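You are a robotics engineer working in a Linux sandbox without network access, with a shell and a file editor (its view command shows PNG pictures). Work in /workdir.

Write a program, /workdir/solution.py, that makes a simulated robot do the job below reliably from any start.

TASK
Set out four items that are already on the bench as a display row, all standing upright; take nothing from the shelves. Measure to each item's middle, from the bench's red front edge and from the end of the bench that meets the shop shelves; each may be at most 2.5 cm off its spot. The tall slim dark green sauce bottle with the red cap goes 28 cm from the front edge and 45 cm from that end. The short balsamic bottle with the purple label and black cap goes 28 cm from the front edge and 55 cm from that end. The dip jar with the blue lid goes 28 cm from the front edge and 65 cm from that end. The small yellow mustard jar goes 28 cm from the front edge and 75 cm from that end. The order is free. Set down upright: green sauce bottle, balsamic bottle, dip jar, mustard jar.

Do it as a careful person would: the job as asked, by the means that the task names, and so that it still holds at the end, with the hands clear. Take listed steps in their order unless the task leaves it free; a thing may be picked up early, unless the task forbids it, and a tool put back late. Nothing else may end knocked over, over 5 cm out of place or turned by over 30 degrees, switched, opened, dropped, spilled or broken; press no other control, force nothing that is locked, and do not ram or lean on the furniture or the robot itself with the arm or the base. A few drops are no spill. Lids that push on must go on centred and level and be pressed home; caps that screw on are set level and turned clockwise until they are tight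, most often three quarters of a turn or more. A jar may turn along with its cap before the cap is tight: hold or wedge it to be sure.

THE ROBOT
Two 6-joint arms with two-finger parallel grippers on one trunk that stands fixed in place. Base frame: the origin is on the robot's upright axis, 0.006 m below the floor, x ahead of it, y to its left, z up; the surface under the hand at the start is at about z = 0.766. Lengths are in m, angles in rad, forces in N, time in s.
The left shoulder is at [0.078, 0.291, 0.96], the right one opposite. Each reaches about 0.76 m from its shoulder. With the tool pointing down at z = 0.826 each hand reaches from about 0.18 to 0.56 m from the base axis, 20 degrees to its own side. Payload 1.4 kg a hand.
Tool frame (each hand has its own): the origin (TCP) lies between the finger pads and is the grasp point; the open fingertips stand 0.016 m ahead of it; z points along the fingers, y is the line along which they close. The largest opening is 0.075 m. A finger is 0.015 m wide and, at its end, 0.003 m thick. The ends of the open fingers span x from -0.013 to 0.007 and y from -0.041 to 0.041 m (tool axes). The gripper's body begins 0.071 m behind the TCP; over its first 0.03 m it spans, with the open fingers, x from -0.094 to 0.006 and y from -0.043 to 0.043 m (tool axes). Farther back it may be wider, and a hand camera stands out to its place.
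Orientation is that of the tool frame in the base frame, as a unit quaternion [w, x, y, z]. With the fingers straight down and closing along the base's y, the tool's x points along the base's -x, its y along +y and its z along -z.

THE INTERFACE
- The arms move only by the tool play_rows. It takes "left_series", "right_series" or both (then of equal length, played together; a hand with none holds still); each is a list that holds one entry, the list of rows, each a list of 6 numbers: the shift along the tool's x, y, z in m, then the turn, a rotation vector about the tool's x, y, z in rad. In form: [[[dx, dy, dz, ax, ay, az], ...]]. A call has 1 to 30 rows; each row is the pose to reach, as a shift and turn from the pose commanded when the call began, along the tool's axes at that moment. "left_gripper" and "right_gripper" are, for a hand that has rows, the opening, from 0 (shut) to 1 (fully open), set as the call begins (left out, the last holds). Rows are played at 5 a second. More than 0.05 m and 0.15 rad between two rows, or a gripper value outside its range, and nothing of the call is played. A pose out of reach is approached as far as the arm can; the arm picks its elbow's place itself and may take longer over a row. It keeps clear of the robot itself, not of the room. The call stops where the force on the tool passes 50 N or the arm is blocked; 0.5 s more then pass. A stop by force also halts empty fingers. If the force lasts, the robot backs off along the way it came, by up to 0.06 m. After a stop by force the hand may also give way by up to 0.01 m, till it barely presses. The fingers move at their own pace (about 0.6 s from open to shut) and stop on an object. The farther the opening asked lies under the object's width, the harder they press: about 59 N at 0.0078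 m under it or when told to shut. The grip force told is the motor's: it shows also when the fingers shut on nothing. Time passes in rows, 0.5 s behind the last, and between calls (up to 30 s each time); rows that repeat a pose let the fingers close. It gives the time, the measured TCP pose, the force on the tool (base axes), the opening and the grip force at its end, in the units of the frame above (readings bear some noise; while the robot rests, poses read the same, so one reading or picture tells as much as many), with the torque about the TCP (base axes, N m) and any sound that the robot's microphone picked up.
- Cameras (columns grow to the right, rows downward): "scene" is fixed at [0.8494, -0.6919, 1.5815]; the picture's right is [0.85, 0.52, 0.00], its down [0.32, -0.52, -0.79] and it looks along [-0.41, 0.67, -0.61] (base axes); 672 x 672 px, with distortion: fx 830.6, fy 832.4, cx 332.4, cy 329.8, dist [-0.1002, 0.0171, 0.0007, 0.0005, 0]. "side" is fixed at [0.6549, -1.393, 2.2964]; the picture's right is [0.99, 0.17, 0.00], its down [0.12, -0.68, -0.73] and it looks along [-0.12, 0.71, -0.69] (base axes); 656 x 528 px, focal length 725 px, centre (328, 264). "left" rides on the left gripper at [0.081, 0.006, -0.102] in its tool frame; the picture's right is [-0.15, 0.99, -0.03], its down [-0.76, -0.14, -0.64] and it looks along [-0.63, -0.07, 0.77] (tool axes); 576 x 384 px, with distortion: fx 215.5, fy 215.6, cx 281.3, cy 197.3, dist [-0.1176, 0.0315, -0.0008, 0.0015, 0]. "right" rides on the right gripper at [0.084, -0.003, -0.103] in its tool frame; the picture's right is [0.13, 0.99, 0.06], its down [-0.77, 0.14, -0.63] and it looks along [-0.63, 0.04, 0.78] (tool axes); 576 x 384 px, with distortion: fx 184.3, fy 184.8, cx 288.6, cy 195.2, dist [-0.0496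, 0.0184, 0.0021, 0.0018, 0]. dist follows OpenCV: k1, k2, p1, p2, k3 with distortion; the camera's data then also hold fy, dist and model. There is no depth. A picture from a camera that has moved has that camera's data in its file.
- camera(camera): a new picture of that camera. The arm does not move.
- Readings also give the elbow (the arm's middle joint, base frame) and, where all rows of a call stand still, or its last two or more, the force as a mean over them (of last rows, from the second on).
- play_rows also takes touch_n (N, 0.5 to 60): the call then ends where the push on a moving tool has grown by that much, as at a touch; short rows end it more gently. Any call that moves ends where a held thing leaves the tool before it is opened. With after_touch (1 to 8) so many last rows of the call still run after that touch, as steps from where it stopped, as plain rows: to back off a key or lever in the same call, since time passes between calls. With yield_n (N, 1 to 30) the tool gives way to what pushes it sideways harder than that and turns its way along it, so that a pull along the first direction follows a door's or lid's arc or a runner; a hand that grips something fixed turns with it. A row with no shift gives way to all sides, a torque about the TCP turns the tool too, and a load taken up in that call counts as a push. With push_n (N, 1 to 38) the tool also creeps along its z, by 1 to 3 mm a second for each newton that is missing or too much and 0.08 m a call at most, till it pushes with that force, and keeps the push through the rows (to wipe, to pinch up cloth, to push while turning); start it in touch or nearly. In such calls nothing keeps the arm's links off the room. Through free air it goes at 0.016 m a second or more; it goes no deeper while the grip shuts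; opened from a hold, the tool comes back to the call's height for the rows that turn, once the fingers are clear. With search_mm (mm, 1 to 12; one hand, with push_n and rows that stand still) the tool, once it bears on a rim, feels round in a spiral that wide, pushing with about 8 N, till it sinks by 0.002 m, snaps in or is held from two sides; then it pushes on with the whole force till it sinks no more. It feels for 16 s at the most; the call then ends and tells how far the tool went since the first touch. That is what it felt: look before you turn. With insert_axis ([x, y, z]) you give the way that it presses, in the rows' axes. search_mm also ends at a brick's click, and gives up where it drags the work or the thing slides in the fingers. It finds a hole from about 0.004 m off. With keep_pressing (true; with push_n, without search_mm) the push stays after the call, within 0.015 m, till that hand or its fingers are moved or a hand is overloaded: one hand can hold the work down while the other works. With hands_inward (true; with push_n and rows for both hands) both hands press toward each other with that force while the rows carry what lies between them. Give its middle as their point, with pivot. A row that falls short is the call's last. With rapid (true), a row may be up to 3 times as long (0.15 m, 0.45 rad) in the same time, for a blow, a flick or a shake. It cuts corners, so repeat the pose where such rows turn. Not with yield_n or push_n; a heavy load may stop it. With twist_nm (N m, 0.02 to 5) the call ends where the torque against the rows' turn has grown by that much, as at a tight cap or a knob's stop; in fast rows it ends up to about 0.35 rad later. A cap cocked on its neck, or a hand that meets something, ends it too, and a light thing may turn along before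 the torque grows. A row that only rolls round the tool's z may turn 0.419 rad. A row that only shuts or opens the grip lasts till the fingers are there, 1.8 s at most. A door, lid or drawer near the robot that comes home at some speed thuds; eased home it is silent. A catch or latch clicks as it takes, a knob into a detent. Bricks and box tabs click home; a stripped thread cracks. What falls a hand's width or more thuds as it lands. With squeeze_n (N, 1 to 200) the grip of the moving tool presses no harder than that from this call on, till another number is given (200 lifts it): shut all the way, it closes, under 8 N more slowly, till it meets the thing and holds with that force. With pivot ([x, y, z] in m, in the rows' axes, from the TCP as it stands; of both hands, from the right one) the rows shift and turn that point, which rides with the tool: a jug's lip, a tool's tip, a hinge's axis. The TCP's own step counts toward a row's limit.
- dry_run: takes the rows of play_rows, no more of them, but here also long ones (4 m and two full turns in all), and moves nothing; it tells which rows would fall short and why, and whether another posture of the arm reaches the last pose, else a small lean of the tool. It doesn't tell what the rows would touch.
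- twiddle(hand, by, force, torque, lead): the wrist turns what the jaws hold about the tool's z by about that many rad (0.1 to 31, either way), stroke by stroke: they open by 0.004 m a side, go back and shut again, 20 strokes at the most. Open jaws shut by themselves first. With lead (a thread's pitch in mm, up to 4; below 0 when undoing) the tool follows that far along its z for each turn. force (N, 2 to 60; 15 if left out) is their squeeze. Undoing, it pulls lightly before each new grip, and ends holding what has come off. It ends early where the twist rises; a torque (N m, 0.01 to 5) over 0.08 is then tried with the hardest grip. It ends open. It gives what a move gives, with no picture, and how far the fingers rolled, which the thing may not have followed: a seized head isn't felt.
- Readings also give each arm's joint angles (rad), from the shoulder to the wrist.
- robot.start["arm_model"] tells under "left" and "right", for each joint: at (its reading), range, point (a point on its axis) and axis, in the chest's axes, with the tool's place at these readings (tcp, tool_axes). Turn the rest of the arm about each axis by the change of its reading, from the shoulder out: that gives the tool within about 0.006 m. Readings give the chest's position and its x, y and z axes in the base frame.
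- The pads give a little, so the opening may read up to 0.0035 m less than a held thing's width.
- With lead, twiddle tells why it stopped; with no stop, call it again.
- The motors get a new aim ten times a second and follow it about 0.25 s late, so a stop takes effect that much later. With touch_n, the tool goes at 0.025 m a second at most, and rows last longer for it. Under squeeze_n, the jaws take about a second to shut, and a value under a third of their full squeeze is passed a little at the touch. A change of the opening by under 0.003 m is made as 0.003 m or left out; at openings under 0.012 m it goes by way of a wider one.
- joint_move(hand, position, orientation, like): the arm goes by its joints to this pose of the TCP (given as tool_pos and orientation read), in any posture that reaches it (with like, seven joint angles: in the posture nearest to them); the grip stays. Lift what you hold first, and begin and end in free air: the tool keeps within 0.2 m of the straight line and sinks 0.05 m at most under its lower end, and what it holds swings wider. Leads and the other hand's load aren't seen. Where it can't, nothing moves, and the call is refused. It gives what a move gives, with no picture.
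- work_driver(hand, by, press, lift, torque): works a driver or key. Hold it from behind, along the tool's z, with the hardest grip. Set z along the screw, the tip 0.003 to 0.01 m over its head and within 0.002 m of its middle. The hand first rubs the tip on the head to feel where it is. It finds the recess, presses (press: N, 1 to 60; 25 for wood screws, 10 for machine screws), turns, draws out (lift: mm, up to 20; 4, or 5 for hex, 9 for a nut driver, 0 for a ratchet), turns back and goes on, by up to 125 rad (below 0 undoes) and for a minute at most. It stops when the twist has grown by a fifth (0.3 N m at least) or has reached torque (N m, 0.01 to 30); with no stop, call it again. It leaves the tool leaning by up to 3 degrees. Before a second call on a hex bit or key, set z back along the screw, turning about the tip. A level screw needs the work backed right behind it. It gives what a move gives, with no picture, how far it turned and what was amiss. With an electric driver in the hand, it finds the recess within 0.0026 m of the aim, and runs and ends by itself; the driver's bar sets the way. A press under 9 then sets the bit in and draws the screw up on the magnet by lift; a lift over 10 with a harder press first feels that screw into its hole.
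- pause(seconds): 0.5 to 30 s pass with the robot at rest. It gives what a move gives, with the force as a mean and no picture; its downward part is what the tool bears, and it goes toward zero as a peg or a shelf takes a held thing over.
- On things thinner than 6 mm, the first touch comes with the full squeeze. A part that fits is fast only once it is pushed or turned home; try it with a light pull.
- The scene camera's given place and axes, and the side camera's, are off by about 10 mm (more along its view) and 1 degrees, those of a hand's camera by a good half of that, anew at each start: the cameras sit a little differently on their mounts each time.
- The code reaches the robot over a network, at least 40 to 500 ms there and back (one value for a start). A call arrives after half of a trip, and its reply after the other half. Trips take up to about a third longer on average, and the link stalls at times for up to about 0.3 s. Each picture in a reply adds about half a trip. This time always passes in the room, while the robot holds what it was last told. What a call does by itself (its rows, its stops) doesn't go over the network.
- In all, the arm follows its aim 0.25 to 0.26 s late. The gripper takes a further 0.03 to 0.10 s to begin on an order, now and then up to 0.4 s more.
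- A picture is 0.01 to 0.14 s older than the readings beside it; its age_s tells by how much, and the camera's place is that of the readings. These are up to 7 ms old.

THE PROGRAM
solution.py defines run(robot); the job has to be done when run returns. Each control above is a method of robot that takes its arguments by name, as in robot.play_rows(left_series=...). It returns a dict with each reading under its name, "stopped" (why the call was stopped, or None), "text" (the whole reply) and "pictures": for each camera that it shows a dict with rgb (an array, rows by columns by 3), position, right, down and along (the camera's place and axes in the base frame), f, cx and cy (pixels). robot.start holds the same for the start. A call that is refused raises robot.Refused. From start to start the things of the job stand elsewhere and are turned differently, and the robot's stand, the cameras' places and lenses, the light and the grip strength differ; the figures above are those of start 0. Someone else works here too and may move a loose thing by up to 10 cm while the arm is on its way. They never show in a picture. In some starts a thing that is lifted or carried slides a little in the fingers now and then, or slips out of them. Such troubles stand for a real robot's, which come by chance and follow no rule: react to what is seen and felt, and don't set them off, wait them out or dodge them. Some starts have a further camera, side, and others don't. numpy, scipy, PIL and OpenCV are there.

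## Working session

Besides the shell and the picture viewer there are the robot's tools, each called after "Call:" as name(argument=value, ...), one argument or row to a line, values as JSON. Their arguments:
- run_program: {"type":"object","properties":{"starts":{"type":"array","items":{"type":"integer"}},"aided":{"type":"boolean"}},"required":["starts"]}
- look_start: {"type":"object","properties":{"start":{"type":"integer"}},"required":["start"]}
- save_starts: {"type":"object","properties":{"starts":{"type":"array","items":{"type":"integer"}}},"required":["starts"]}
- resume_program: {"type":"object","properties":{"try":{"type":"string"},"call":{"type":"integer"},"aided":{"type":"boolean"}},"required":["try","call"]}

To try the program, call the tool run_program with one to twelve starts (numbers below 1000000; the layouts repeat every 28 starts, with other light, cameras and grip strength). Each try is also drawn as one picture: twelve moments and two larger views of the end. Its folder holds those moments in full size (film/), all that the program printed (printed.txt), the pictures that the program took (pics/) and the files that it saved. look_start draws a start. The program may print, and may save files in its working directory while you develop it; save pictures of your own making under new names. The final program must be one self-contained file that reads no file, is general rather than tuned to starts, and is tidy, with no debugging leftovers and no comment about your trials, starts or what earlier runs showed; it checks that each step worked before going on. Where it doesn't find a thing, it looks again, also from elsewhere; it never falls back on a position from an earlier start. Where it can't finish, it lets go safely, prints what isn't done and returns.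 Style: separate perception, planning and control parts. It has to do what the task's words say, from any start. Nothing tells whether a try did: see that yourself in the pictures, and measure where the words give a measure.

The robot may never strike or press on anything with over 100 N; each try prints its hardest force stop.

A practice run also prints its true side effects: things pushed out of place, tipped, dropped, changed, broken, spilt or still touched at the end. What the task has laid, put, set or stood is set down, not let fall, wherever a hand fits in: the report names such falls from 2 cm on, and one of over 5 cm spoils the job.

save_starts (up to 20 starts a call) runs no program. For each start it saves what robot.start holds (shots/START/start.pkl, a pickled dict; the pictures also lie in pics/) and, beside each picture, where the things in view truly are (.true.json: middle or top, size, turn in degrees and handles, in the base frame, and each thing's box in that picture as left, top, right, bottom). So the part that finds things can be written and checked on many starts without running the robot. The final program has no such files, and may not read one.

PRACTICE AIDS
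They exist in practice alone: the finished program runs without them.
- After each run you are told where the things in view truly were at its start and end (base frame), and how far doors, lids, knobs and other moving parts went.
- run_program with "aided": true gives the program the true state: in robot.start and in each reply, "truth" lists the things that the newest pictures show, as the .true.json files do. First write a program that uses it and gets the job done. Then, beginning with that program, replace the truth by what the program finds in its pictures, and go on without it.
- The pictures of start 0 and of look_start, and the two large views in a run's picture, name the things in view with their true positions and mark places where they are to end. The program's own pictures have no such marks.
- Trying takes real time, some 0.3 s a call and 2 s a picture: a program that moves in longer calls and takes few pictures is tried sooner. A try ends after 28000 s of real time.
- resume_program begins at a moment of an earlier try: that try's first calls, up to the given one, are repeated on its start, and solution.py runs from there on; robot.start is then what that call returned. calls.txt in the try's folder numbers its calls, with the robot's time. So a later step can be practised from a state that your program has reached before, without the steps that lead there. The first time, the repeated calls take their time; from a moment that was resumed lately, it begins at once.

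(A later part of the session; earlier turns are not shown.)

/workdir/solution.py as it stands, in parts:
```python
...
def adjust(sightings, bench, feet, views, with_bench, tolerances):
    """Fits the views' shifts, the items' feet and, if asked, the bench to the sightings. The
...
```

```bash
cd /workdir && cat src/b_perception.py
```

```text
# ============================================================================
# Perception
# ============================================================================

UNSEEN = 0.2              # the likeness of a place that is out of sight
CHANCE_EDGES = 0.4        # the strength of edges that are out of sight
FAIR_EVIDENCE = 1.5       # what a view gives that shows an item fairly well


def ramp(values, zero_at, one_at):
    return np.clip((values - zero_at) / (one_at - zero_at), 0, 1)


def colour_maps(balanced):
    """How well each pixel of a picture, scaled so that the bench is 1, fits each colour."""
    r, g, b = np.moveaxis(np.log(balanced + 0.03), -1, 0)
    rg, bg, light = r - g, b - g, balanced.mean(-1)
    tint = np.hypot(rg, bg)
    return {
        "red": ramp(np.minimum(rg, rg - bg), 0.55, 0.9),
        "reddish": ramp(np.minimum(rg, rg - bg), 0.08, 0.4),
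        "blue": ramp(np.minimum(bg, bg - rg), 0.6, 1.0),
        "yellow": ramp(bg, -0.1, -0.25) * ramp(rg, 0.28, 0.18) * ramp(rg, -0.12, -0.04) * ramp(bg, -1.3, -1.0),
        "purple": ramp(bg, 0.12, 0.25) * ramp(bg, 0.95, 0.75) * ramp(rg, 0.0, 0.08) * ramp(bg - rg, 0.0, 0.08),
        "peach": ramp(rg, 0.04, 0.15) * ramp(rg, 0.95, 0.75) * ramp(bg, 0.04, -0.04),
        "dark": ramp(light, 0.55, 0.35) * ramp(tint, 0.4, 0.25),
        "pale": ramp(light, 0.22, 0.4) * ramp(tint, 0.25, 0.12),
        "bench": ramp(light, 0.5, 0.7) * ramp(tint, 0.14, 0.07),
    }


class View:
    """One picture and its camera. `shift` corrects the camera's given pose: a turn about
    `pivot` and a move, expected to be as large as `spread`."""

    def __init__(self, picture, pivot=None, mount_error=0.0):
        self.rgb = picture["rgb"].astype(np.float32)
        self.size = np.array(self.rgb.shape[1::-1])
        self.focal = np.array([picture["f"], picture.get("fy", picture["f"])])
        self.centre = np.array([picture["cx"], picture["cy"]])
        self.lens = np.array(picture.get("dist", np.zeros(5)), float)
        axes = np.transpose([picture["right"], picture["down"], picture["along"]])
        self.given = pose(turn(turn_vector(axes)), picture["position"] + mount_error)
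        self.pivot = self.given[:3, 3] if pivot is None else pivot
        self.spread = np.repeat([0.015, 0.01] if pivot is None else [0.05, 0.005], 3)
        self.shift = np.zeros(6)
        self.robot_depth = np.full(self.rgb.shape[:2], 100, np.float32)
        self.colours, self.tones = {}, None
        squares = np.linspace(0, 2.4, 100) ** 2
        bent = np.sqrt(squares) * np.polyval([*self.lens[[4, 1, 0]], 1], squares)
        self.widest = squares[np.argmax(np.append(np.diff(bent), -1) < 0)]

    def camera(self, shift=None):
        shift = self.shift if shift is None else shift
        rotation = cv2.Rodrigues(shift[:3])[0]
        return (rotation @ self.given[:3, :3],
                self.pivot + rotation @ (self.given[:3, 3] - self.pivot) + shift[3:])

    def fix(self, shift):
        """Takes a known correction as final."""
        self.given, self.spread = pose(*self.camera(shift)), np.full(6, 1e-6)

    @property
    def eye(self):
        return self.camera()[1]

    def project(self, points, shift=None):
        """Pixels of points; far outside the picture for those that the lens can't see."""
        axes, eye = self.camera(shift)
        local = (points - eye) @ axes
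        depth = np.maximum(local[..., 2], 1e-4)
        x, y = local[..., 0] / depth, local[..., 1] / depth
        square = x * x + y * y
        k1, k2, p1, p2, k3 = self.lens
        radial = 1 + square * (k1 + square * (k2 + square * k3))
        bent = np.stack([x * radial + 2 * p1 * x * y + p2 * (square + 2 * x * x),
                         y * radial + 2 * p2 * x * y + p1 * (square + 2 * y * y)], -1)
        return np.where((square < self.widest)[..., None], bent * self.focal + self.centre, -1e4)

    def lookup(self, points):
        """Array indices of points, and whether each is in the picture and not behind the robot."""
        pixels = np.rint(self.project(points)).astype(int)
        kept = np.clip(pixels, 3, self.size - 4)
        index = (kept[..., 1], kept[..., 0])
        return index, (pixels == kept).all(-1) & (length(points - self.eye) < self.robot_depth[index])

    def colour_at(self, colour, points):
        index, seen = self.lookup(points)
        return self.colours[colour][index] * seen, seen

    def cover(self, parts):
        """Notes what the convex parts of the robot hide."""
        for part in sorted(parts, key=lambda points: -length(points.mean(0) - self.eye)):
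            pixels = self.project(part)
            pixels = pixels[pixels[:, 0] > -1e4]
            if len(pixels) > 2:
                hull = cv2.convexHull(np.rint(pixels).astype(np.int32))
                cv2.fillConvexPoly(self.robot_depth, hull, float(length(part.mean(0) - self.eye)))
        self.robot_depth = cv2.erode(self.robot_depth, np.ones((7, 7), np.uint8))

    def balance(self, bench_points):
        """Takes the bench's top as white and sorts the pixels by colour."""
        smooth = cv2.GaussianBlur(self.rgb, (0, 0), 1.0)
        index, seen = self.lookup(bench_points)
        samples = smooth[index][seen] if seen.sum() > 20 else smooth.reshape(-1, 3)
        light = samples.sum(1)
        white = np.maximum(np.median(samples[light >= np.percentile(light, 60)], 0), 1)
        self.colours = colour_maps(smooth / white)
        self.tones = np.sqrt(cv2.GaussianBlur(self.rgb, (0, 0), 0.7) / white)

    def tones_at(self, pixels):
        return np.stack([map_coordinates(self.tones[..., k], [pixels[..., 1], pixels[..., 0]],
                                         order=1, mode="nearest") for k in range(3)], -1)

    def trace(self, points, tangents):
        """Pixels of an outline, with the directions along and across it."""
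        pixels = self.project(points)
        along = unit(self.project(points + 1e-4 * tangents) - pixels)
        return pixels, along, along[..., ::-1] * [1, -1]

    def edge_strength(self, points, tangents, width):
        """How clearly the picture has an edge within `width` pixels of each point of an outline, 0 to 1."""
        pixels, _, across = self.trace(points, tangents)
        step = length(self.tones_at(pixels + width * across) - self.tones_at(pixels - width * across))
        return np.where(self.lookup(points)[1], step / (step + 0.12), CHANCE_EDGES)

    def edges_near(self, points, tangents, reach):
        """Seeks the picture's edge across each point of an outline, within `reach` pixels.
        Gives which points have one, its pixel, and the direction across it."""
        pixels, along, across = self.trace(points, tangents)
        steps = around(reach + 1, 0.5)
        spots = (pixels[:, None, None] + steps[:, None, None] * across[:, None, None]
                 + around(1, 1)[:, None] * along[:, None, None])
        tones = self.tones_at(spots).mean(2)
        slope = length(tones[:, 2:] - tones[:, :-2])
        before, middle, after = slope[:, :-2], slope[:, 1:-1], slope[:, 2:]
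        peaks = middle * (middle >= before) * (middle > after)
        best = (np.arange(len(points)), np.argmax(peaks / (1 + (steps[2:-2] / reach) ** 2), 1))
        curve = np.minimum(before[best] - 2 * middle[best] + after[best], -1e-9)
        offset = steps[2:-2][best[1]] + 0.25 * (before[best] - after[best]) / curve
        found = (peaks[best] > 0.018) & self.lookup(points)[1]
        return found, (pixels + offset[:, None] * across)[found], across[found]


def hidden_by(item, foot, points, eye, margin):
    """Whether the sight line to each point passes through an item grown by `margin`."""
    ray = unit(eye - points)
    nearest = np.sum((foot - points)[..., :2] * ray[..., :2], -1) / (1.001 - ray[..., 2] ** 2)
    lower = np.minimum(nearest, (foot[2] + item.height - 0.003 - points[..., 2]) / np.maximum(ray[..., 2], 1e-3))
    hidden = np.zeros(points.shape[:-1], bool)
    for run in (nearest, lower):
        hidden |= (run > 0.004) & (item.distance(points + run[..., None] * ray - foot) < margin)
    return hidden


def outline(item, eye):
    """Points of an item's outline and rings as seen from `eye` (both from its foot), and their tangents."""
    profile = np.array(item.profile)
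    distance, facing = np.hypot(*eye[:2]), np.arctan2(eye[1], eye[0])
    rise, flare = np.diff(profile, axis=0).T
    limit = (profile[:-1, 1] + flare / rise * (eye[2] - profile[:-1, 0])) / distance
    points, tangents = [], []
    for k in np.flatnonzero((np.abs(limit) < 1) & (rise > 0.005)):
        count = int(rise[k] / 0.005) + 1
        shares = (np.arange(count)[:, None] + 0.5) / count
        for side in level(facing + np.array([1, -1]) * np.arccos(limit[k])):
            run = side * flare[k] + UP * rise[k]
            points.append(side * profile[k, 1] + UP * profile[k, 0] + shares * run)
            tangents.append(np.tile(unit(run), (count, 1)))
    limit = np.concatenate([[2], limit, [-2 if eye[2] > item.height else 2]])
    circles = [(*profile[k], limit[k], limit[k + 1]) for k in (0, len(profile) - 2, len(profile) - 1)]
    circles += [(height, item.radius_at(height), 0.5, 2) for height in item.rings]
    for height, radius, below, above in circles:
        angles = np.arange(0, 2 * np.pi, 0.005 / radius)
        angles = facing + angles[(np.cos(angles) > below) != (np.cos(angles) > above)]
        points.append(level(angles) * radius + UP * height)
        tangents.append(level(angles + np.pi / 2))
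    points, tangents = np.concatenate(points), np.concatenate(tangents)
    sight = points[:, None] + unit(eye - points)[:, None] * np.arange(0.004, 0.12, 0.004)[:, None]
    free = item.distance(sight).min(1) > -0.0005
    return points[free], tangents[free]


def likeness(view, item, feet, others, tilts=np.eye(3)):
    """For each place of the foot: how well the picture shows the item's coloured bands there
    and not beside them, from 0 to 1."""
    toward = unit((view.eye - feet) * [1, 1, 0])
    frames = pose(tilts @ np.stack([toward, np.cross(UP, toward), np.broadcast_to(UP, toward.shape)], -1), feet)

    def share(colour, local):
        points = carry_points(frames, local)
        fit, seen = view.colour_at(colour, points)
        for other, foot in others.items():
            seen = seen & ~hidden_by(other, foot, points, view.eye, 0.002)
        return (fit * seen).sum(1) / np.maximum(seen.sum(1), 1), seen.mean(1)

    logs, sights = [], []
    for low, high, colour in item.bands:
        heights, angles = grid(np.linspace(low, high, 6)[1:-1], np.radians([-55, -25, 0, 25, 55])).T
        on = level(angles) * item.radius_at(heights)[:, None] + UP * heights[:, None]
        heights, angles = grid(np.linspace(low, high, 4), np.radians([-90, 90])).T
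        beside = level(angles) * (item.radius_at(heights)[:, None] + 0.007) + UP * heights[:, None]
        if high == item.height:
            rim = item.radius_at(high)
            if view.eye[2] > feet[0, 2] + high + 0.03:
                on = np.vstack([on, level(np.arange(12) * np.pi / 6) * 0.7 * rim + UP * high])
            beside = np.vstack([beside, level(np.radians([120, 150, 180, 210, 240])) * (rim + 0.005)
                                + UP * (high + 0.006)])
        inside, sight = share(colour, on)
        contrast = inside if colour == "pale" else inside * (1 - 0.8 * share(colour, beside)[0])
        logs.append(np.log(contrast + 0.02))
        sights.append(sight)
    weights = ramp(np.array(sights), 0.1, 0.5)
    return np.exp(np.mean(weights * logs + (1 - weights) * np.log(UNSEEN), 0))


def visible_outline(view, item, foot, others):
    """The part of an item's outline, from its foot, that the other items leave in sight."""
    points, tangents = outline(item, view.eye - foot)
    free = np.ones(len(points), bool)
    for other, place in others.items():
        free &= ~hidden_by(other, place, foot + points, view.eye, 0.004)
    return points[free], tangents[free]


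def edge_match(view, item, feet, others, width):
    """For places of the foot that lie close together: how clearly the picture has the item's outline."""
    points, tangents = visible_outline(view, item, feet.mean(0), others)
    if len(points) < 10:
        return np.full(len(feet), CHANCE_EDGES)
    return view.edge_strength(feet[:, None] + points, tangents, width).mean(1)


def find_item(view, item, feet):
    """The best of the given places for an item's foot, drawn to the picture's edges, and its likeness."""
    best = feet[np.argmax(likeness(view, item, feet, {}))]
    toward = unit((view.eye - best) * [1, 1, 0])
    feet = best + grid(around(0.036, 0.002), around(0.009, 0.0015)) @ [toward, np.cross(UP, toward)]
    scores = likeness(view, item, feet, {})
    best = np.argmax(scores * edge_match(view, item, feet, {}, 1.2) ** 3)
    return feet[best], scores[best]


def find_edge(view, middle, heading, half, reach, swing, beyond):
    """Seeks a straight border of the bench's top within `reach` of `middle` and `swing` of the
    inward `heading`. `beyond` names its colour, if it has one. Gives points on it, or None."""
    width = 2.5 * length(middle - view.eye) / view.focal[0]
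    offsets, headings = grid(around(reach, 0.003), heading + around(swing, 0.012)).T
    inward = level(headings)[:, None]
    points = (middle + offsets[:, None, None] * inward
              + np.linspace(-half, half, 40)[:, None] * level(headings + np.pi / 2)[:, None])
    inner = np.minimum(view.colour_at("bench", points + 1.5 * width * inward)[0],
                       view.colour_at("bench", points + 0.025 * inward)[0])
    if beyond:
        support = inner * view.colour_at(beyond, points - 0.6 * width * inward)[0]
    else:
        index, seen = view.lookup(points - width * inward)
        drop = length(view.tones[view.lookup(points + width * inward)[0]] - view.tones[index])
        support = inner * seen * ramp(drop, 0.05, 0.2) * view.colour_at("bench", points + 0.08 * inward)[0]
    best = np.argmax(support.sum(1))
    good = support[best] > 0.4
    return points[best][good] if good.sum() >= 10 else None


def finger_outline():
    """Points on the outline of the open fingers' ends as their camera sees it (tool frame),
    and for each the direction out of the finger."""
    gap = FULL_OPENING / 2
    z = np.linspace(-0.015, 0.014, 12)
    inner = np.stack([np.interp(z, [-0.018, 0, 0.015], [-0.0295, -0.0175, -0.004]), np.full_like(z, gap), z], -1)
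    z = np.linspace(-0.045, 0.014, 18)
    outer = np.stack([np.full_like(z, 0.006), np.interp(z, [-0.048, -0.012, 0.015], [0.061, 0.045, 0.04]), z], -1)
    points = np.vstack([inner, outer, [[0.005, 0.039, 0.017]] * 5])
    outward = np.array([[-0.8, 0, 0.6]] * len(inner) + [[0, 0.95, 0.3]] * len(outer) + [[0.6, 0, 0.8]] * 5)
    outward[:len(inner)] += [0, -0.7, 0]
    return np.vstack([points, points * [1, -1, 1]]), np.vstack([outward, outward * [1, -1, 1]])


def find_mount_error(views, tools):
    """How far a hand's camera sits from its given place (tool axes), from where the open fingers show."""
    points, outward = finger_outline()
    best = np.zeros(3)
    for reach, step in ((0.016, 0.002), (0.003, 0.0005)):
        errors = best + grid(*[around(reach, step)] * 3)
        contrasts = []
        for view, tool in zip(views, tools):
            outside, inside = [
                view.tones_at(view.project(carry_points(tool, points + side * outward - errors[:, None]))).mean(-1)
                for side in (0.0008 + step / 2, -0.0008 - step / 2)]
            contrasts.append(outside - inside)
        best = errors[np.argmax(np.mean(contrasts, (0, 2)))]
    return best


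@dataclass
class Sighting:
    """Edge points in a view that belong to an item, or to the bench if `item` is None."""
    view: View
    item: Item
    points: np.ndarray   # from the item's foot, or the bench's two measures
    pixels: np.ndarray
    across: np.ndarray


def sight_item(view, item, foot, others, reach):
    points, tangents = visible_outline(view, item, foot, others)
    found, pixels, across = view.edges_near(foot + points, tangents, reach)
    return [Sighting(view, item, points[found], pixels, across)] if found.sum() >= 12 else []


def sight_border(view, bench, side, points, reach):
    """The border of the white top near the given points; side 0 is the front, 1 the end."""
    inward = level(bench.heading - side * np.pi / 2)
    points = points[view.colour_at("bench", points + 0.025 * inward)[0] > 0.4]
    points = points[view.lookup(points)[1] & view.lookup(points - 0.01 * inward)[1]]
    if len(points) < 6:
        return []
    pixels, _, across = view.trace(points, unit(points[-1] - points[0]))
    across *= np.sign(np.sum(across * (view.project(points - 0.002 * inward) - pixels), -1))[:, None]
    steps = around(reach + 3, 0.25)
    green = view.tones_at(pixels[:, None] + steps[:, None] * across[:, None])[..., 1] ** 2
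    white, darkest = green[:, :6].mean(1), green.min(1)
    offset = steps[np.argmax(green < (white + darkest)[:, None] / 2, 1)] - 0.125
    found = (darkest < 0.75 * white) & (np.abs(offset) <= reach)
    measures = bench.measures(points) * [side, 1 - side]
    pixels = pixels + offset[:, None] * across
    return [Sighting(view, None, measures[found], pixels[found], across[found])] if found.sum() >= 6 else []


def adjust(sightings, bench, feet, views, with_bench, tolerances):
    """Fits the views' shifts, the items' feet and, if asked, the bench to the sightings. The
    tolerances, one for each round, are the misfits in pixels beyond which an edge point counts less."""
    size = itertools.count(4)
    slots = {key: [next(size) for _ in range(2 if key in feet else 6)] for key in [*feet, *views]}
    state = np.concatenate([bench.corner, [bench.heading], *[foot[:2] for foot in feet.values()],
                            *[view.shift for view in views]])
    expected = np.where(np.arange(len(state)) < 4 + 2 * len(feet), state, 0.0)
    spread = np.concatenate([[0.3, 0.3, 0.05, 0.5] if with_bench else [1e-7] * 4,
                             [0.1] * 2 * len(feet), *[view.spread for view in views]])

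    def misfit(seen, x):
        if seen.item is None:
            points = Bench(x[:3], x[3]).point(*seen.points.T)
        else:
            points = seen.points + [*x[slots[seen.item]], x[2]]
        return np.sum((seen.view.project(points, x[slots[seen.view]]) - seen.pixels) * seen.across, -1)

    for tolerance in tolerances:
        normal, pull = np.diag(spread ** -2.0), (expected - state) / spread ** 2
        for seen in sightings:
            columns = [0, 1, 2, 3] + slots.get(seen.item, []) + slots[seen.view]
            off = misfit(seen, state)
            slopes = np.array([misfit(seen, state + 1e-6 * nudge) - off
                               for nudge in np.eye(len(state))[columns]]) / 1e-6
            weights = (np.abs(off) < 200) * min(2, 40 / len(off)) / (1 + (off / tolerance) ** 2)
            normal[np.ix_(columns, columns)] += slopes * weights @ slopes.T
            pull[columns] -= slopes * weights @ off
        state = state + np.linalg.solve(normal, pull)
    if with_bench:
        bench.corner, bench.heading = state[:3], state[3]
    for item in feet:
        feet[item] = np.append(state[slots[item]], state[2])
    for view in views:
        view.shift = state[slots[view]]


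def without(feet, item):
    return {other: foot for other, foot in feet.items() if other is not item}


def agreed_place(finds, tolerance):
    """Of (view, foot, likeness), those that agree with the best supported one."""
    finds = [find for find in finds if find[2] > 0.45]
    groups = [[b for b in finds if length(a[1] - b[1]) < tolerance] for a in finds]
    best = max(groups, key=lambda group: sum(score ** 3 for _, _, score in group), default=[])
    return best if sum(score ** 3 for _, _, score in best) > 0.17 else []


def find_bench(views):
    """A rough bench from the views' own findings of its red front edge and its end at the
    shelves, which is on the robot's left; and these findings as (view, side, points)."""
    borders = []
    for view in views:
        front = find_edge(view, np.array([0.25, 0.1, ROUGH_BENCH_HEIGHT]), 0, 0.45, 0.15, 0.3, "reddish")
        if front is None:
            continue
        borders.append((view, 0, front))
        run = unit(front[-1] - front[0])
        heading = np.arctan2(-run[0], run[1])
        middle = front[0] + run * (0.65 - front[0, 1]) / run[1] + 0.18 * level(heading)
        end = find_edge(view, middle, heading - np.pi / 2, 0.17, 0.25, 0.12, None)
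        if end is not None:
            borders.append((view, 1, end))
    fronts, ends = [[points for _, side, points in borders if side == k] for k in (0, 1)]
    if not ends:
        return None, []
    heading = np.median([np.arctan2(p[0, 0] - p[-1, 0], p[-1, 1] - p[0, 1]) for p in fronts])
    bench = Bench(ROUGH_BENCH_HEIGHT * UP, heading)
    bench.corner = bench.point(np.median(bench.measures(np.vstack(fronts))[:, 0]),
                               np.median(bench.measures(np.vstack(ends))[:, 1]))
    return bench, [(view, side, points) for view, side, points in borders
                   if abs(np.median(bench.measures(points)[:, side])) < 0.12]


def search_area(bench, others):
    """The places on the bench's top, not taken by other items, where an item is looked for."""
    places = bench.point(*grid(np.arange(0.0, 0.45, 0.01), np.arange(0.15, 1.1, 0.01)).T)
    for foot in others.values():
        places = places[length(places - foot) > 0.03]
    return places


def evidence(views, item, feet, others, with_outline=True):
    """How much corrected views speak for the item at each place; one that can't see the place adds 0."""
    total = 0
    for view in views:
        odds = likeness(view, item, feet, others) / UNSEEN
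        if with_outline:
            odds *= (edge_match(view, item, feet, others, 1.8) / CHANCE_EDGES) ** 3
        total += np.log(np.maximum(odds, 0.5))
    return total


def locate(views, bench, item, others):
    """The place where corrected views together show an item best, and the evidence for it."""
    places = search_area(bench, others)
    finds = []
    for likely in places[np.argsort(-evidence(views, item, places, others, with_outline=False))[:10]]:
        feet = likely + grid(around(0.009, 0.003), around(0.009, 0.003), [0])
        finds += zip(feet, evidence(views, item, feet, others))
    return max(finds, key=lambda find: find[1])


def align(views, known_bench):
    """Corrects the views' poses roughly, by what each finds on its own. Gives bench and feet."""
    rough, borders = find_bench(views)
    bench = known_bench or rough
    if bench is None:
        return None, {}
    sightings = [seen for view, side, points in borders for seen in sight_border(view, bench, side, points, 5)]
    feet = {}
    for item in ITEMS:
        finds = agreed_place([(view, *find_item(view, item, search_area(bench, {}))) for view in views], 0.1)
        if finds:
            feet[item] = np.median([foot for _, foot, _ in finds], 0)
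            sightings += [seen for view, foot, _ in finds for seen in sight_item(view, item, foot, {}, 3)]
    adjust(sightings, bench, feet, views, known_bench is None, (30, 15, 8, 4, 2, 1, 1))
    return bench, feet


def survey(views, known_bench=None):
    """Finds the items, and the bench unless it is known, and corrects the views' poses.
    Gives the bench (None if not found) and the feet of the items seen standing."""
    bench, feet = align(views, known_bench)
    if bench is None:
        return None, {}
    for item in ITEMS:
        feet[item], score = locate(views, bench, item, without(feet, item))
        trace("   locate", item.name, feet[item], score)
        if score < 2 * FAIR_EVIDENCE:
            del feet[item]
    for reach in (4, 2.5):
        sightings = []
        for view in views:
            sightings += sight_border(view, bench, 0, bench.point(0, np.arange(0.01, 1.2, 0.012)), reach)
            sightings += sight_border(view, bench, 1, bench.point(np.arange(0.015, 0.4, 0.006), 0), reach)
            for item, foot in feet.items():
                if likeness(view, item, foot[None], without(feet, item))[0] > 0.35:
                    sightings += sight_item(view, item, foot, without(feet, item), reach)
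        survey.last = sightings, adjust(sightings, bench, feet, views, known_bench is None, (1.5, 1, 0.7, 0.7))
    return bench, feet


def match_pose(view, item, feet, farther):
    """Closes in on an item's pose by ever narrower swarms of guesses, each two tilts and three
    shifts, beginning so much farther from the camera. Gives (score, likeness, pose)."""
    others, middle = without(feet, item), item.height / 2 * UP
    away = unit((feet[item] - view.eye) * [1, 1, 0])
    axes = np.array([away, np.cross(UP, away), UP])
    usual = np.array([0.04, 0.04, 0.012, 0.012, 0.012])
    mean, covariance = np.array([0, 0, farther, 0, 0]), np.diag(usual * [1.2, 1, 0.4, 1.1, 1.2]) ** 2
    random = np.random.default_rng(0)
    for count, width in zip((3000, 1000, *[400] * 6), (4, 3, 2.5, 2, 1.5, 1.2, 1, 1)):
        guesses = random.multivariate_normal(mean, covariance, count)
        tilts = turn(guesses[:, :2] @ axes[:2])
        poses = pose(tilts, feet[item] + middle + guesses[:, 2:] @ axes - tilts @ middle)
        points, tangents = visible_outline(view, item, feet[item] + mean[2:] @ axes, others)
        if len(points) < 20:
            return -np.inf, 0.0, None
        edges = view.edge_strength(carry_points(poses, points), tangents, width).mean(1)
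        colours = likeness(view, item, poses[:, :3, 3], others, tilts)
        scores = np.log(colours) + 4 * np.log(edges + 1e-6) - 0.02 * np.sum((guesses / usual) ** 2, 1)
        best = np.argsort(-scores)[:40]
        mean, covariance = guesses[best].mean(0), 1.5 * np.cov(guesses[best].T)
    return scores[best[0]], colours[best[0]], poses[best[0]]


def look_closely(view, item, feet):
    """An item's pose (foot and upright axis) in the frame of the hand's readings, from that
    hand's camera; None if it doesn't stand near its known place."""
    matches = [match_pose(view, item, feet, farther) for farther in (-0.015, -0.003, 0.009, 0.021)]
    score, colours, found = max(matches, key=lambda match: match[0])
    trace("close", item.name, "score", score, "colours", colours, found is not None and 1000 * (found[:3, 3] - feet[item]))
    return found if colours > 0.25 else None


def new_place(views, bench, item, feet):
    """Where corrected views clearly show an item, if that is away from its known place; else None."""
    foot, others = feet[item], without(feet, item)
    place, score = locate(views, bench, item, others)
    across = max(abs((place - foot) @ unit(np.cross(UP, view.eye - foot))) for view in views)
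    away = length(place - foot) > 0.035 or across > 0.012
    clear = score > max(FAIR_EVIDENCE, evidence(views, item, foot[None], others)[0] + 1)
    trace("   new place?", item.name, 1000 * (place - foot), score, evidence(views, item, foot[None], others)[0], "moved?" if away and clear else "")
    return place if away and clear else None
```

```bash
cd /workdir && cat src/c_planning.py
```

```text
# ============================================================================
# Planning
# ============================================================================

LEANS = np.radians([25, 35, 45, 55, 65, 72])
SWIVELS = np.radians(around(60, 10))
FINGER_DEPTH = 0.048      # how far an item may reach in behind the TCP
STAND_OFF = 0.1           # from where the hand goes in, and to where it draws back
LIFTS = (0.012, 0.05, 0.12, 0.22)
SAG = 0.03                # how far a loaded arm has to aim above the hand
LEAST_CLEARANCE = 0.004
AMPLE_CLEARANCE = 0.04
IMPOSSIBLE = 1000.0
DECK_FRONT, DECK_BELOW_SHOULDER = 0.168, 0.09

# Per hand: x, y, height over the bench, heading and lean in degrees. The hands rest at the first.
LOOKOUTS = (
    {"left": (0.3, 0.46, 0.27, -10, 25), "right": (0.3, -0.36, 0.27, 20, 30)},
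    {"left": (0.29, 0.2, 0.28, 0, 8), "right": (0.29, -0.12, 0.28, 10, 8)},
    {"left": (0.27, 0.45, 0.27, -5, 8), "right": (0.27, -0.33, 0.27, 20, 10)},
    {"left": (0.34, 0.36, 0.29, -40, 22), "right": (0.34, -0.26, 0.29, 45, 22)},
    {"left": (0.33, 0.5, 0.28, 15, 10), "right": (0.3, 0.0, 0.28, 25, 15)},
)


def lookout_pose(lookout, hand, bench_height):
    x, y, height, heading, lean = lookout[hand]
    return tool_pose([x, y, bench_height + height], *np.radians([heading, lean]))


def way_aloft(tool, target):
    """Poses that lead a hand to a target above the items, rising first if it is lower."""
    if tool[2, 3] > target[2, 3] - 0.03:
        return [target]
    return [pose(tool[:3, :3] @ turn([0, -0.16, 0]), np.append(tool[:2, 3], target[2, 3])), target]


def densify(poses, step, angle):
    """The way through the poses in short steps, without the first pose."""
    steps = []
    for start, end in zip(poses[:-1], poses[1:]):
        move, rotation = end[:3, 3] - start[:3, 3], turn_vector(end[:3, :3] @ start[:3, :3].T)
        count = int(max(length(move) / step, length(rotation) / angle)) + 1
        shares = np.arange(1, count + 1)[:, None] / count
        steps.append(pose(turn(shares * rotation) @ start[:3, :3], start[:3, 3] + shares * move))
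    return np.concatenate(steps)


def risk(clearance, slack):
    """The cost of passing things this closely with this little left to the joints' limits."""
    cost = (np.maximum(AMPLE_CLEARANCE - clearance, 0) / 0.01) ** 2 + (np.maximum(0.25 - slack, 0) / 0.12) ** 2
    return np.where((clearance < LEAST_CLEARANCE) | (slack < 0.03), IMPOSSIBLE, cost)


@dataclass(frozen=True)
class Grip:
    item: Item
    hand: str
    lean: float
    height: float
    width: float
    cost: float

    def tool(self, foot, heading, back=0.0):
        """The tool's pose on the item standing at `foot`, or that far back on its way in."""
        way_in = tool_pose(foot, heading, min(self.lean, np.radians(40)))[..., :3, 2]
        return tool_pose(foot + self.height * UP - np.asarray(back)[..., None] * way_in, heading, self.lean)


def grips(item):
    """All grips that leave room for the item's top under the gripper's body."""
    for hand, lean, (rank, (low, high, width)) in itertools.product(HANDS, LEANS, enumerate(item.grip_zones)):
        room = (FINGER_DEPTH - item.radius_at(item.height) * np.sin(lean)) / np.cos(lean)
        height = max(low, item.height - room)
        if height <= high:
            yield Grip(item, hand, lean, height, width, 8 * rank + 2 * (lean - np.radians(35)) ** 2)


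@dataclass
class Transfer:
    """One item's move: the heading at the pick, and the places and headings it is carried through."""
    grip: Grip
    feet: np.ndarray
    headings: np.ndarray
    lift: float


class Planner:
    def __init__(self, models, cameras, bench):
        self.models, self.bench = models, bench
        self.shapes = {hand: np.vstack(hand_shape(FULL_OPENING, cameras[hand])) for hand in HANDS}
        self.rests = {hand: lookout_pose(LOOKOUTS[0], hand, bench.corner[2]) for hand in HANDS}
        self.known, self.failures = {}, Counter()

    def grip_cost(self, grip):
        """A grip that has failed more than once gives way to others."""
        return grip.cost + 6 * max(self.failures[grip] - 1, 0)

    def room_to_item(self, hand, tools, item, foot):
        joints = self.models[hand].posture(tools)[0]
        points = carry_points(tools, self.shapes[hand])
        return np.minimum(item.distance(points - foot).min(-1),
                          item.distance(joints - foot).min(-1) - ArmModel.LINK_RADIUS)

    def room_to_fixtures(self, hand, tools):
        """Clearance to the bench, the robot's deck and shoulder and the resting hand; and the joints' slack."""
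        model = self.models[hand]
        points = carry_points(tools, self.shapes[hand])
        deck = np.maximum(points[..., 0] - DECK_FRONT, points[..., 2] - model.base[2] + DECK_BELOW_SHOULDER)
        shoulder = length((points - model.base)[..., :2]) - 0.06
        resting = self.rests[HANDS[hand == "left"]][:2, 3]
        room = [points[..., 2] - self.bench.corner[2] + 0.005, deck, shoulder, length(points[..., :2] - resting) - 0.17]
        return np.min(room, (0, -1)), model.posture(tools)[1]

    def room(self, hand, tools, feet):
        room, slack = self.room_to_fixtures(hand, tools)
        for item, foot in feet.items():
            room = np.minimum(room, self.room_to_item(hand, tools, item, foot))
        return room, slack

    def stances(self, grip, foot, others):
        """The headings from which the hand may go to an item at `foot`, and their costs."""
        headings = self.models[grip.hand].heading_to(foot) + SWIVELS
        tools = grip.tool(foot, headings[:, None], np.linspace(0, STAND_OFF, 5))
        known = self.known.setdefault((grip, *foot), {})
        if not known:
            known[None] = [values.min(1) for values in self.room_to_fixtures(grip.hand, tools)]
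        room, slack = known[None]
        usable = risk(room, slack) < IMPOSSIBLE
        room = room.copy()
        for item, place in others.items() if usable.any() else ():
            if (item, *place) not in known:
                known[(item, *place)] = self.room_to_item(grip.hand, tools[usable], item, place).min(1)
            room[usable] = np.minimum(room[usable], known[(item, *place)])
        return headings, risk(room, slack) + 2 * SWIVELS ** 2

    def ranked_grips(self, item, target, feet):
        """(cost, grip) for moving an item to the target, the cheapest first."""
        others = without(feet, item)
        if any(length(target - foot) < item.radius + other.radius + 0.015 for other, foot in others.items()):
            return []
        ends = (feet[item], target)
        costs = [(self.grip_cost(grip) + sum(self.stances(grip, foot, others)[1].min() for foot in ends), grip)
                 for grip in grips(item)]
        return sorted([pair for pair in costs if pair[0] < IMPOSSIBLE], key=lambda pair: pair[0])

    def move_cost(self, item, target, feet):
        ranked = self.ranked_grips(item, target, feet)
        return ranked[0][0] if ranked else IMPOSSIBLE

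    def cost_beginning_with(self, item, pending, feet):
        """The cost of the best order of the pending items that begins with this one."""
        target = self.bench.spot(item)
        rest, after = [other for other in pending if other is not item], {**feet, item: target}
        return self.move_cost(item, target, feet) + min(
            [self.cost_beginning_with(other, rest, after) for other in rest], default=0.0)

    def carry(self, grip, target, feet, lift):
        """The best way to carry an item at this height, by one point between; gives (cost, transfer)."""
        item, others = grip.item, without(feet, grip.item)
        ends = []
        for foot in (feet[item], target):
            headings, costs = self.stances(grip, foot, others)
            ends.append((headings[np.argmin(costs)], costs.min()))
        (first, first_cost), (last, last_cost) = ends
        detours = grid(around(0.12, 0.04), around(0.12, 0.04), [0], around(0.6, 0.3))
        start, end = np.append(feet[item], first), np.append(target, last)
        between = (start + end) / 2 + detours
        limits = np.max([self.bench.measures(feet[item]), (0.29, 0.85)], 0)
        between = between[(self.bench.measures(between[:, :3]) <= limits).all(1)]
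        shares = np.linspace(0, 1, 9)[1:, None]
        ways = np.concatenate([start + shares * (between[:, None] - start),
                               between[:, None] + shares * (end - between[:, None])], 1)
        tools = grip.tool(ways[..., :3] + lift * UP, ways[..., 3])
        room, slack = self.room(grip.hand, tools, others)
        slack = np.minimum(slack, self.models[grip.hand].posture(raised(tools, SAG))[1])
        for other, foot in others.items():
            gap = length(ways[..., :2] - foot[:2]) - item.radius - other.radius
            room = np.minimum(room, np.maximum(gap + LEAST_CLEARANCE, lift - other.height))
        risks = risk(room, slack)
        scale = [1, 1, 1, 0.1]
        costs = risks.max(1) + 2 * risks.mean(1) + 8 * sum(length((between - at) * scale) for at in (start, end))
        way = np.array([start, between[np.argmin(costs)], end])
        return costs.min() + first_cost + last_cost + self.grip_cost(grip), Transfer(grip, way[:, :3], way[:, 3], lift)

    def transfer(self, item, target, feet, lift):
        options = [self.carry(grip, target, feet, lift) for _, grip in self.ranked_grips(item, target, feet)[:3]]
        cost, best = min(options, key=lambda pair: pair[0], default=(IMPOSSIBLE, None))
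        trace("plan", item.name, lift, cost, best and (best.grip.hand, np.degrees(best.grip.lean), best.grip.height, np.degrees(best.headings), self.bench.measures(best.feet).ravel()))
        return best if cost < IMPOSSIBLE else None

    def moves_aside(self, pending, feet):
        """(item, free place) such that some item can go to its spot afterward, the cheapest first."""
        options = []
        for item in pending:
            for place in self.bench.point(*grid([0.11, 0.18], np.arange(0.36, 0.9, 0.07)).T):
                cost = self.move_cost(item, place, feet)
                if cost < IMPOSSIBLE:
                    cost += min(self.move_cost(other, self.bench.spot(other), {**feet, item: place})
                                for other in pending)
                if cost < IMPOSSIBLE:
                    options.append((cost, item, place))
        return [option[1:] for option in sorted(options, key=lambda option: option[0])[:4]]

    def moves_to_spots(self, pending, feet):
        order = sorted(pending, key=lambda item: self.cost_beginning_with(item, pending, feet))
        return [(item, self.bench.spot(item)) for item in order]

    def next_transfer(self, pending, feet):
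        """The next move, carried as low as can be; an item is set aside only if none can go to its spot."""
        self.known = {}
        for list_moves in (self.moves_to_spots, self.moves_aside):
            for lift, (item, target) in itertools.product(LIFTS, list_moves(pending, feet)):
                transfer = self.transfer(item, target, feet, lift)
                if transfer:
                    return transfer
        return None

    def way_to_rest(self, hand, tool, feet):
        """Poses that lead an empty hand from among the items up and to its rest."""
        lowest = carry_points(tool, self.shapes[hand])[:, 2].min()
        rise = max(self.bench.corner[2] + max(item.height for item in ITEMS) + 0.035 - lowest, 0.0)
        inward = -level(self.models[hand].heading_to(tool[:3, 3]))
        options = []
        for back, aside in itertools.product((0.0, 0.04, 0.08, -0.04), (0.0, 0.05, -0.05)):
            above = pose(tool[:3, :3], tool[:3, 3] + rise * UP + back * inward + aside * np.cross(UP, inward))
            way = [tool, above, self.rests[hand]]
            room, slack = self.room(hand, densify(way, 0.02, 0.15), feet)
            options.append((risk(room, slack).mean() + abs(back) + abs(aside), way))
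        trace("way", min(o[0] for o in options))
        return min(options, key=lambda option: option[0])[1]
```

```bash
cd /workdir && cat src/d_control.py
```

```text
# ============================================================================
# Control
# ============================================================================

SQUEEZE = 40.0
NEAT, GOOD_ENOUGH, ALLOWED = 0.012, 0.017, 0.025     # distances from the spot
MOST_ATTEMPTS = 6         # for each item


class Setback(Exception):
    """A step didn't work out; the hand has to withdraw and the bench be looked at anew."""


class Arms:
    """Moves the hands. Keeps their newest readings and their aims, the poses last commanded."""

    def __init__(self, robot):
        self.robot, self.readings = robot, robot.start
        self.models = {hand: ArmModel(robot.start, hand) for hand in HANDS}
        self.aims = {hand: self.tool(hand) for hand in HANDS}

    def tool(self, hand):
        w, x, y, z = self.readings[f"{hand}_orientation"]
        return pose(Rotation.from_quat([x, y, z, w]).as_matrix(), self.readings[f"{hand}_tool_pos"])

    def height(self, hand):
        return self.readings[f"{hand}_tool_pos"][2]

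    def opening(self, hand):
        return self.readings[f"{hand}_gripper_width"]

    def play(self, steps, **options):
        """Plays each hand's poses as the rows of one call; gives why it fell short, or None."""
        for hand, poses in steps.items():
            moves = np.linalg.inv(self.aims[hand]) @ poses
            options[f"{hand}_series"] = [np.hstack([moves[:, :3, 3], turn_vector(moves[:, :3, :3])]).tolist()]
        try:
            self.readings = self.robot.play_rows(**options)
        except self.robot.Refused as refusal:
            return f"refused: {refusal}"
        stopped, short = self.readings["stopped"], re.search(r"out of reach.*?row (\d+)", self.readings["text"])
        for hand, poses in steps.items():
            self.aims[hand] = self.tool(hand) if stopped else poses[int(short[1]) - 1 if short else -1]
        return stopped or (short and "out of reach")

    def follow(self, ways, step=0.035, **options):
        """Leads each hand through its poses, by `step` a row; gives why that fell short, or None."""
        steps = {hand: densify([self.aims[hand], *way], step, min(0.12, 5 * step)) for hand, way in ways.items()}
        rows = np.arange(max(map(len, steps.values())) + 1)
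        for first in rows[::30]:
            stopped = self.play({hand: poses.take(rows[first:first + 30], 0, mode="clip")
                                 for hand, poses in steps.items()}, **options)
            if stopped:
                return stopped
        return None

    def move(self, hand, way, step=0.035):
        stopped = self.follow({hand: way}, step)
        trace("   moved", hand, "left over", (way[-1] - self.tool(hand))[:3, 3] * 1000, np.degrees(turn_vector(way[-1][:3, :3] @ self.tool(hand)[:3, :3].T)))
        if stopped:
            raise Setback(f"the {hand} hand fell short ({stopped})")

    def settle(self, hand, target, tolerance):
        """Takes out what the soft joints left of the way to the target; the tolerance is in tool axes."""
        for _ in range(3):
            off = np.linalg.inv(target) @ self.tool(hand)
            if (np.abs(off[:3, 3]) < tolerance).all() and length(turn_vector(off[:3, :3])) < 0.04:
                return
            self.aims[hand] = self.tool(hand)
            self.move(hand, [target], 0.01)
            if length((target - self.tool(hand))[:3, 3]) > 0.018:
                raise Setback(f"the {hand} hand is held up")

    def set_fingers(self, hand, opening, seconds):
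        self.play({hand: np.array([self.aims[hand]] * round(5 * seconds))}, squeeze_n=SQUEEZE,
                  **{f"{hand}_gripper": float(np.clip(opening / FULL_OPENING, 0, 1))})

    def open_fingers(self, hand):
        """Gives whether they are fully open."""
        for _ in range(4):
            if self.opening(hand) > FULL_OPENING - 0.002:
                return True
            self.set_fingers(hand, FULL_OPENING, 0.6)
        return False


class Cameras:
    """Takes pictures and turns them into views, with all corrections known so far."""

    def __init__(self, robot, arms):
        self.robot, self.arms = robot, arms
        pictures = robot.start["pictures"]
        self.fixed = [name for name in pictures if name not in HANDS]
        self.places = {hand: (pictures[hand]["position"] - arms.tool(hand)[:3, 3]) @ arms.tool(hand)[:3, :3]
                       for hand in HANDS}
        self.mount_errors = {hand: np.zeros(3) for hand in HANDS}
        self.shifts = {}

    def shoot(self, names):
        """For each camera: its name, its picture and the hands' poses and openings."""
        hands = {hand: (self.arms.tool(hand), self.arms.opening(hand)) for hand in HANDS}
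        return [(name, self.robot.camera(camera=name)["pictures"][name], hands) for name in names]

    def develop(self, name, picture, hands):
        if name in HANDS:
            tool = hands[name][0]
            view = View(picture, tool[:3, 3], tool[:3, :3] @ self.mount_errors[name])
        else:
            view = View(picture)
            if name in self.shifts:
                view.fix(self.shifts[name])
        ball = ArmModel.LINK_RADIUS * unit(grid(*[[-1, 0, 1]] * 3))
        parts = []
        for hand, (tool, opening) in hands.items():
            shape = hand_shape(opening, self.places[hand])
            parts += [carry_points(tool, part) for part in (shape[:-2] if hand == name else shape)]
            if hand != name:
                joints = self.arms.models[hand].posture(tool)[0]
                parts += [np.vstack([a + ball, b + ball]) for a, b in zip(joints, joints[1:])]
        view.cover(parts)
        view.balance(grid(np.arange(0.3, 0.66, 0.015), np.arange(-0.3, 0.55, 0.015), [ROUGH_BENCH_HEIGHT]))
        return view

    def views(self, names):
        return [self.develop(*shot) for shot in self.shoot(names)]

    def calibrate(self, shots):
        """Corrects the cameras from shots with open fingers; gives the bench, or None."""
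        for hand in HANDS:
            own = [shot for shot in shots if shot[0] == hand]
            self.mount_errors[hand] += find_mount_error([self.develop(*shot) for shot in own],
                                                        [hands[hand][0] for _, _, hands in own])
        views = [self.develop(*shot) for shot in shots]
        bench, feet = survey(views)
        if bench is not None:
            self.shifts = {shot[0]: view.shift for shot, view in zip(shots, views) if shot[0] in self.fixed}
        return bench, feet


class Handling:
    """Carries out one transfer, from the hand's rest back to it."""

    def __init__(self, job, transfer):
        self.arms, self.cameras, self.planner = job.arms, job.cameras, job.planner
        self.bench, self.feet, self.suspected = job.bench, dict(job.feet), job.suspected
        self.transfer, self.grip = transfer, transfer.grip
        self.item, self.hand = self.grip.item, self.grip.hand
        self.way_in = 0.0        # how far the hand has gone in among the items
        self.gripped = None      # the tool's pose and aim when the fingers had shut
        self.landing = None      # the aim that stands the item on its new place, once it is over it

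    def perform(self):
        """Gives whether all went as planned."""
        done = False
        try:
            self.approach()
            self.pick()
            self.lift()
            self.carry()
            done = True
        except Setback as setback:
            print(f"Looking again, since {setback}.")
        self.let_go()
        self.withdraw()
        return done

    def check_nothing_moved(self, items):
        """A place that has been looked into once doesn't count again."""
        views = self.cameras.views(self.cameras.fixed)
        for item in items:
            place = new_place(views, self.bench, item, self.feet)
            if place is not None and all(length(place - earlier) > 0.015 for earlier in self.suspected[item]):
                self.suspected[item].append(place)
                raise Setback(f"the {item.name} seems to have been moved")

    def check_hold(self):
        if abs(self.arms.opening(self.hand) - self.grip.width) > 0.008:
            raise Setback(f"the fingers don't hold the {self.item.name}")

    def sight(self, *backs):
        """The tool's poses so far back from the grip, by the hand's own camera. Of the item's
        apparent tilt only the part that matters to the fingers is kept."""
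        seen = look_closely(self.cameras.views([self.hand])[0], self.item, self.feet)
        if seen is not None:
            heading, to_grip = self.transfer.headings[0], self.grip.height * UP
            point, ahead = carry_points(seen, to_grip[None])[0], level(heading)
            if length((point - self.feet[self.item])[:2]) < 0.035:
                tilt = turn(ahead * (turn_vector(seen[:3, :3]) @ ahead))
                return pose(tilt, point) @ self.grip.tool(-to_grip, heading, backs)
        raise Setback(f"the {self.item.name} is not where it was")

    def approach(self):
        if not self.arms.open_fingers(self.hand):
            raise Setback(f"the {self.hand} hand doesn't open")
        near = self.grip.tool(self.transfer.feet[0], self.transfer.headings[0], STAND_OFF)
        above = self.planner.way_to_rest(self.hand, near, self.feet)[1]
        self.arms.move(self.hand, [above])
        self.arms.settle(self.hand, above, 0.012)
        self.check_nothing_moved(self.feet)
        self.arms.move(self.hand, [near], 0.025)
        self.check_nothing_moved(self.feet)

    def pick(self):
        """Goes in by two stages, looking before each, and grips the item."""
        arms, hand = self.arms, self.hand
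        halfway = self.sight(STAND_OFF / 2)
        self.way_in = STAND_OFF / 2
        arms.move(hand, halfway, 0.015)
        halfway, target = self.sight(STAND_OFF / 2 - 0.003, 0.0)
        arms.settle(hand, halfway, (0.008, 0.002, 0.01))
        self.way_in = STAND_OFF
        arms.move(hand, [target], 0.01)
        arms.settle(hand, target, (0.004, 0.0025, 0.004))
        arms.set_fingers(hand, 0.0, 1.2)
        self.gripped = arms.tool(hand), arms.aims[hand]
        self.check_hold()
        self.check_nothing_moved(without(self.feet, self.item))

    def lift(self):
        """Raises the aim till the arm, which bends under the weight, has the item clear of the bench."""
        arms, hand = self.arms, self.hand
        for _ in range(8):
            short = self.gripped[0][2, 3] + LIFTS[0] - arms.height(hand)
            if short < 0.003:
                return
            arms.move(hand, [raised(arms.aims[hand], short)], 0.007)
            self.check_hold()
        raise Setback(f"the {self.item.name} doesn't come up")

    def carry(self):
        arms, hand, transfer = self.arms, self.hand, self.transfer
        places = pose(turn(transfer.headings[:, None] * UP), transfer.feet)
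        moves = places @ np.linalg.inv(places[0])
        allowance = np.append((self.gripped[0] - arms.tool(hand))[:2, 3], transfer.lift - LIFTS[0])
        arms.move(hand, pose(np.eye(3), allowance) @ moves @ arms.aims[hand], 0.012)
        trace("   expect", (moves[-1] @ self.gripped[0])[:3, 3] * 1000)
        self.check_hold()
        self.landing = moves[-1] @ self.gripped[1]

    def set_down(self):
        """Lowers the item and hands its weight over to the bench. The aim is kept just under the
        hand, till that follows no farther; so an item that has slid down isn't pressed on."""
        arms, hand = self.arms, self.hand
        lead = (self.gripped[1] - self.gripped[0])[2, 3]
        for count in range(60):
            height, aim = arms.height(hand), arms.aims[hand]
            lower = min(height + lead, aim[2, 3]) - 0.005
            if count and self.landing is not None:
                aim = self.landing
            arms.follow({hand: [raised(aim, lower - aim[2, 3])]}, 0.004)
            if count and height - arms.height(hand) < 0.002:
                return

    def let_go(self):
        """Sets down what the fingers hold, if anything, and opens them gently."""
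        arms, hand = self.arms, self.hand
        if self.gripped and arms.opening(hand) > 0.01:
            self.set_down()
            arms.set_fingers(hand, arms.opening(hand) + 0.006, 0.6)
        arms.open_fingers(hand)

    def withdraw(self):
        """Draws the hand back as far as it went in among the items, and takes it to its rest."""
        arms, hand = self.arms, self.hand
        if self.gripped:
            self.feet[self.item] = np.append(arms.tool(hand)[:2, 3], self.bench.corner[2])
        if self.way_in:
            inside, outside = self.grip.tool(np.zeros(3), 0.0, (0.0, self.way_in))
            arms.follow({hand: [arms.aims[hand] @ np.linalg.inv(inside) @ outside]}, 0.012)
        arms.follow({hand: self.planner.way_to_rest(hand, arms.aims[hand], self.feet)[1:]})


class Job:
    def __init__(self, robot):
        self.arms = Arms(robot)
        self.cameras = Cameras(robot, self.arms)
        self.bench, self.planner, self.feet = None, None, {}
        self.attempts, self.placings = Counter(), Counter()
        self.suspected = {item: [] for item in ITEMS}

    def go_to_lookout(self, lookout):
        """Takes both hands there; after a stop, once more from where they have got to."""
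        height = ROUGH_BENCH_HEIGHT if self.bench is None else self.bench.corner[2]
        targets = {hand: lookout_pose(lookout, hand, height) for hand in HANDS}
        for _ in range(2):
            ways = {hand: way_aloft(aim, targets[hand]) for hand, aim in self.arms.aims.items()
                    if not np.allclose(aim, targets[hand])}
            if ways:
                self.arms.follow(ways, **{f"{hand}_gripper": 1.0 for hand in ways})

    def find_bench(self):
        """Looks from at least three places until the bench is found and the cameras are corrected."""
        shots = []
        for count, lookout in enumerate((*LOOKOUTS[1:3], LOOKOUTS[0], *LOOKOUTS[3:]), 1):
            self.go_to_lookout(lookout)
            shots += self.cameras.shoot(HANDS)
            if count >= 3:
                self.bench, self.feet = self.cameras.calibrate(shots + self.cameras.shoot(self.cameras.fixed))
            if self.bench is not None:
                self.planner = Planner(self.arms.models, self.cameras.places, self.bench)
                break
        self.go_to_lookout(LOOKOUTS[0])

    def find_items(self):
        """Looks from one place after another until all items are seen standing."""
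        views = []
        for lookout in LOOKOUTS:
            self.go_to_lookout(lookout)
            views += self.cameras.views(HANDS)
            self.feet = survey(views + self.cameras.views(self.cameras.fixed), self.bench)[1]
            if len(self.feet) == len(ITEMS):
                break
        self.go_to_lookout(LOOKOUTS[0])

    def misses(self):
        return {item: length((foot - self.bench.spot(item))[:2]) for item, foot in self.feet.items()}

    def pending(self):
        return [item for item, miss in self.misses().items() if self.attempts[item] < MOST_ATTEMPTS
                and miss > (NEAT if self.placings[item] < 2 else GOOD_ENOUGH)]

    def work(self):
        self.find_bench()
        if self.bench is None:
            return
        if len(self.feet) < len(ITEMS):
            self.find_items()
        trace("state", self.bench, self.feet)
        while transfer := self.planner.next_transfer(self.pending(), self.feet):
            self.attempts[transfer.grip.item] += 1
            if Handling(self, transfer).perform():
                self.placings[transfer.grip.item] += 1
            else:
                self.planner.failures[transfer.grip] += 1
            self.find_items()
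            trace("state", self.bench, self.feet)

    def report(self):
        if self.bench is None:
            print("Not done: the bench's corner wasn't found, so nothing was moved.")
            return
        misses = self.misses()
        for item in ITEMS:
            if item not in misses:
                print(f"Not done: the {item.name} wasn't found standing on the bench.")
            else:
                print(f"{'Done' if misses[item] <= ALLOWED else 'Not done'}: the {item.name} "
                      f"stands {100 * misses[item]:.1f} cm from its spot.")


def run(robot):
    job = Job(robot)
    job.work()
    job.report()
```

```bash
cd /workdir && cat > build_final.py <<'EOF'
import glob, re
text = "".join(open(f).read() for f in sorted(glob.glob('/workdir/src/[a-d]_*.py')))
text = "".join(l for l in text.splitlines(True) if not re.match(r'\s*trace\(', l))
text = text.replace("survey.last = sightings, adjust(", "adjust(")
text = text.replace("    score, colours, found = max(matches", "    _, colours, found = max(matches")
open('/workdir/solution.py', 'w').write(text)
EOF
python build_final.py && python -m py_compile solution.py && (python -m pyflakes solution.py || true); grep -n "trace\|pickle\|open(" solution.py; awk 'length > 120 {print FILENAME": "FNR": "length}' solution.py; wc -l solution.py
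python - <<'EOF'
import ast,builtins,collections
t=ast.parse(open('/workdir/solution.py').read())
# unused locals
for f in ast.walk(t):
    if isinstance(f,ast.FunctionDef):
        st={n.id for n in ast.walk(f) if isinstance(n,ast.Name) and isinstance(n.ctx,ast.Store)}|{a.arg for a in f.args.args}
        ld={n.id for n in ast.walk(f) if isinstance(n,ast.Name) and isinstance(n.ctx,ast.Load)}
        u=st-ld-{'_','self'}
        if u: print(f.name,u)
names=collections.Counter([n.id for n in ast.walk(t) if isinstance(n,ast.Name) and isinstance(n.ctx,ast.Load)]+[n.attr for n in ast.walk(t) if isinstance(n,ast.Attribute) and isinstance(n.ctx,ast.Load)])
for n in ast.walk(t):
    if isinstance(n,(ast.FunctionDef,ast.ClassDef)) and not names[n.name]: print('unused def',n.name)
for n in t.body:
    if isinstance(n,ast.Assign):
        for x in ast.walk(n.targets[0]):
            if isinstance(x,ast.Name) and not names[x.id]: print('unused const',x.id)
EOF
```

```text
343:    def trace(self, points, tangents):
351:        pixels, _, across = self.trace(points, tangents)
358:        pixels, along, across = self.trace(points, tangents)
546:    pixels, _, across = view.trace(points, unit(points[-1] - points[0]))
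1323 solution.py
unused def __init__
unused def __init__
unused def __init__
unused def __init__
unused def __init__
unused def __init__
unused def __init__
python3.13: No module named pyflakes
```

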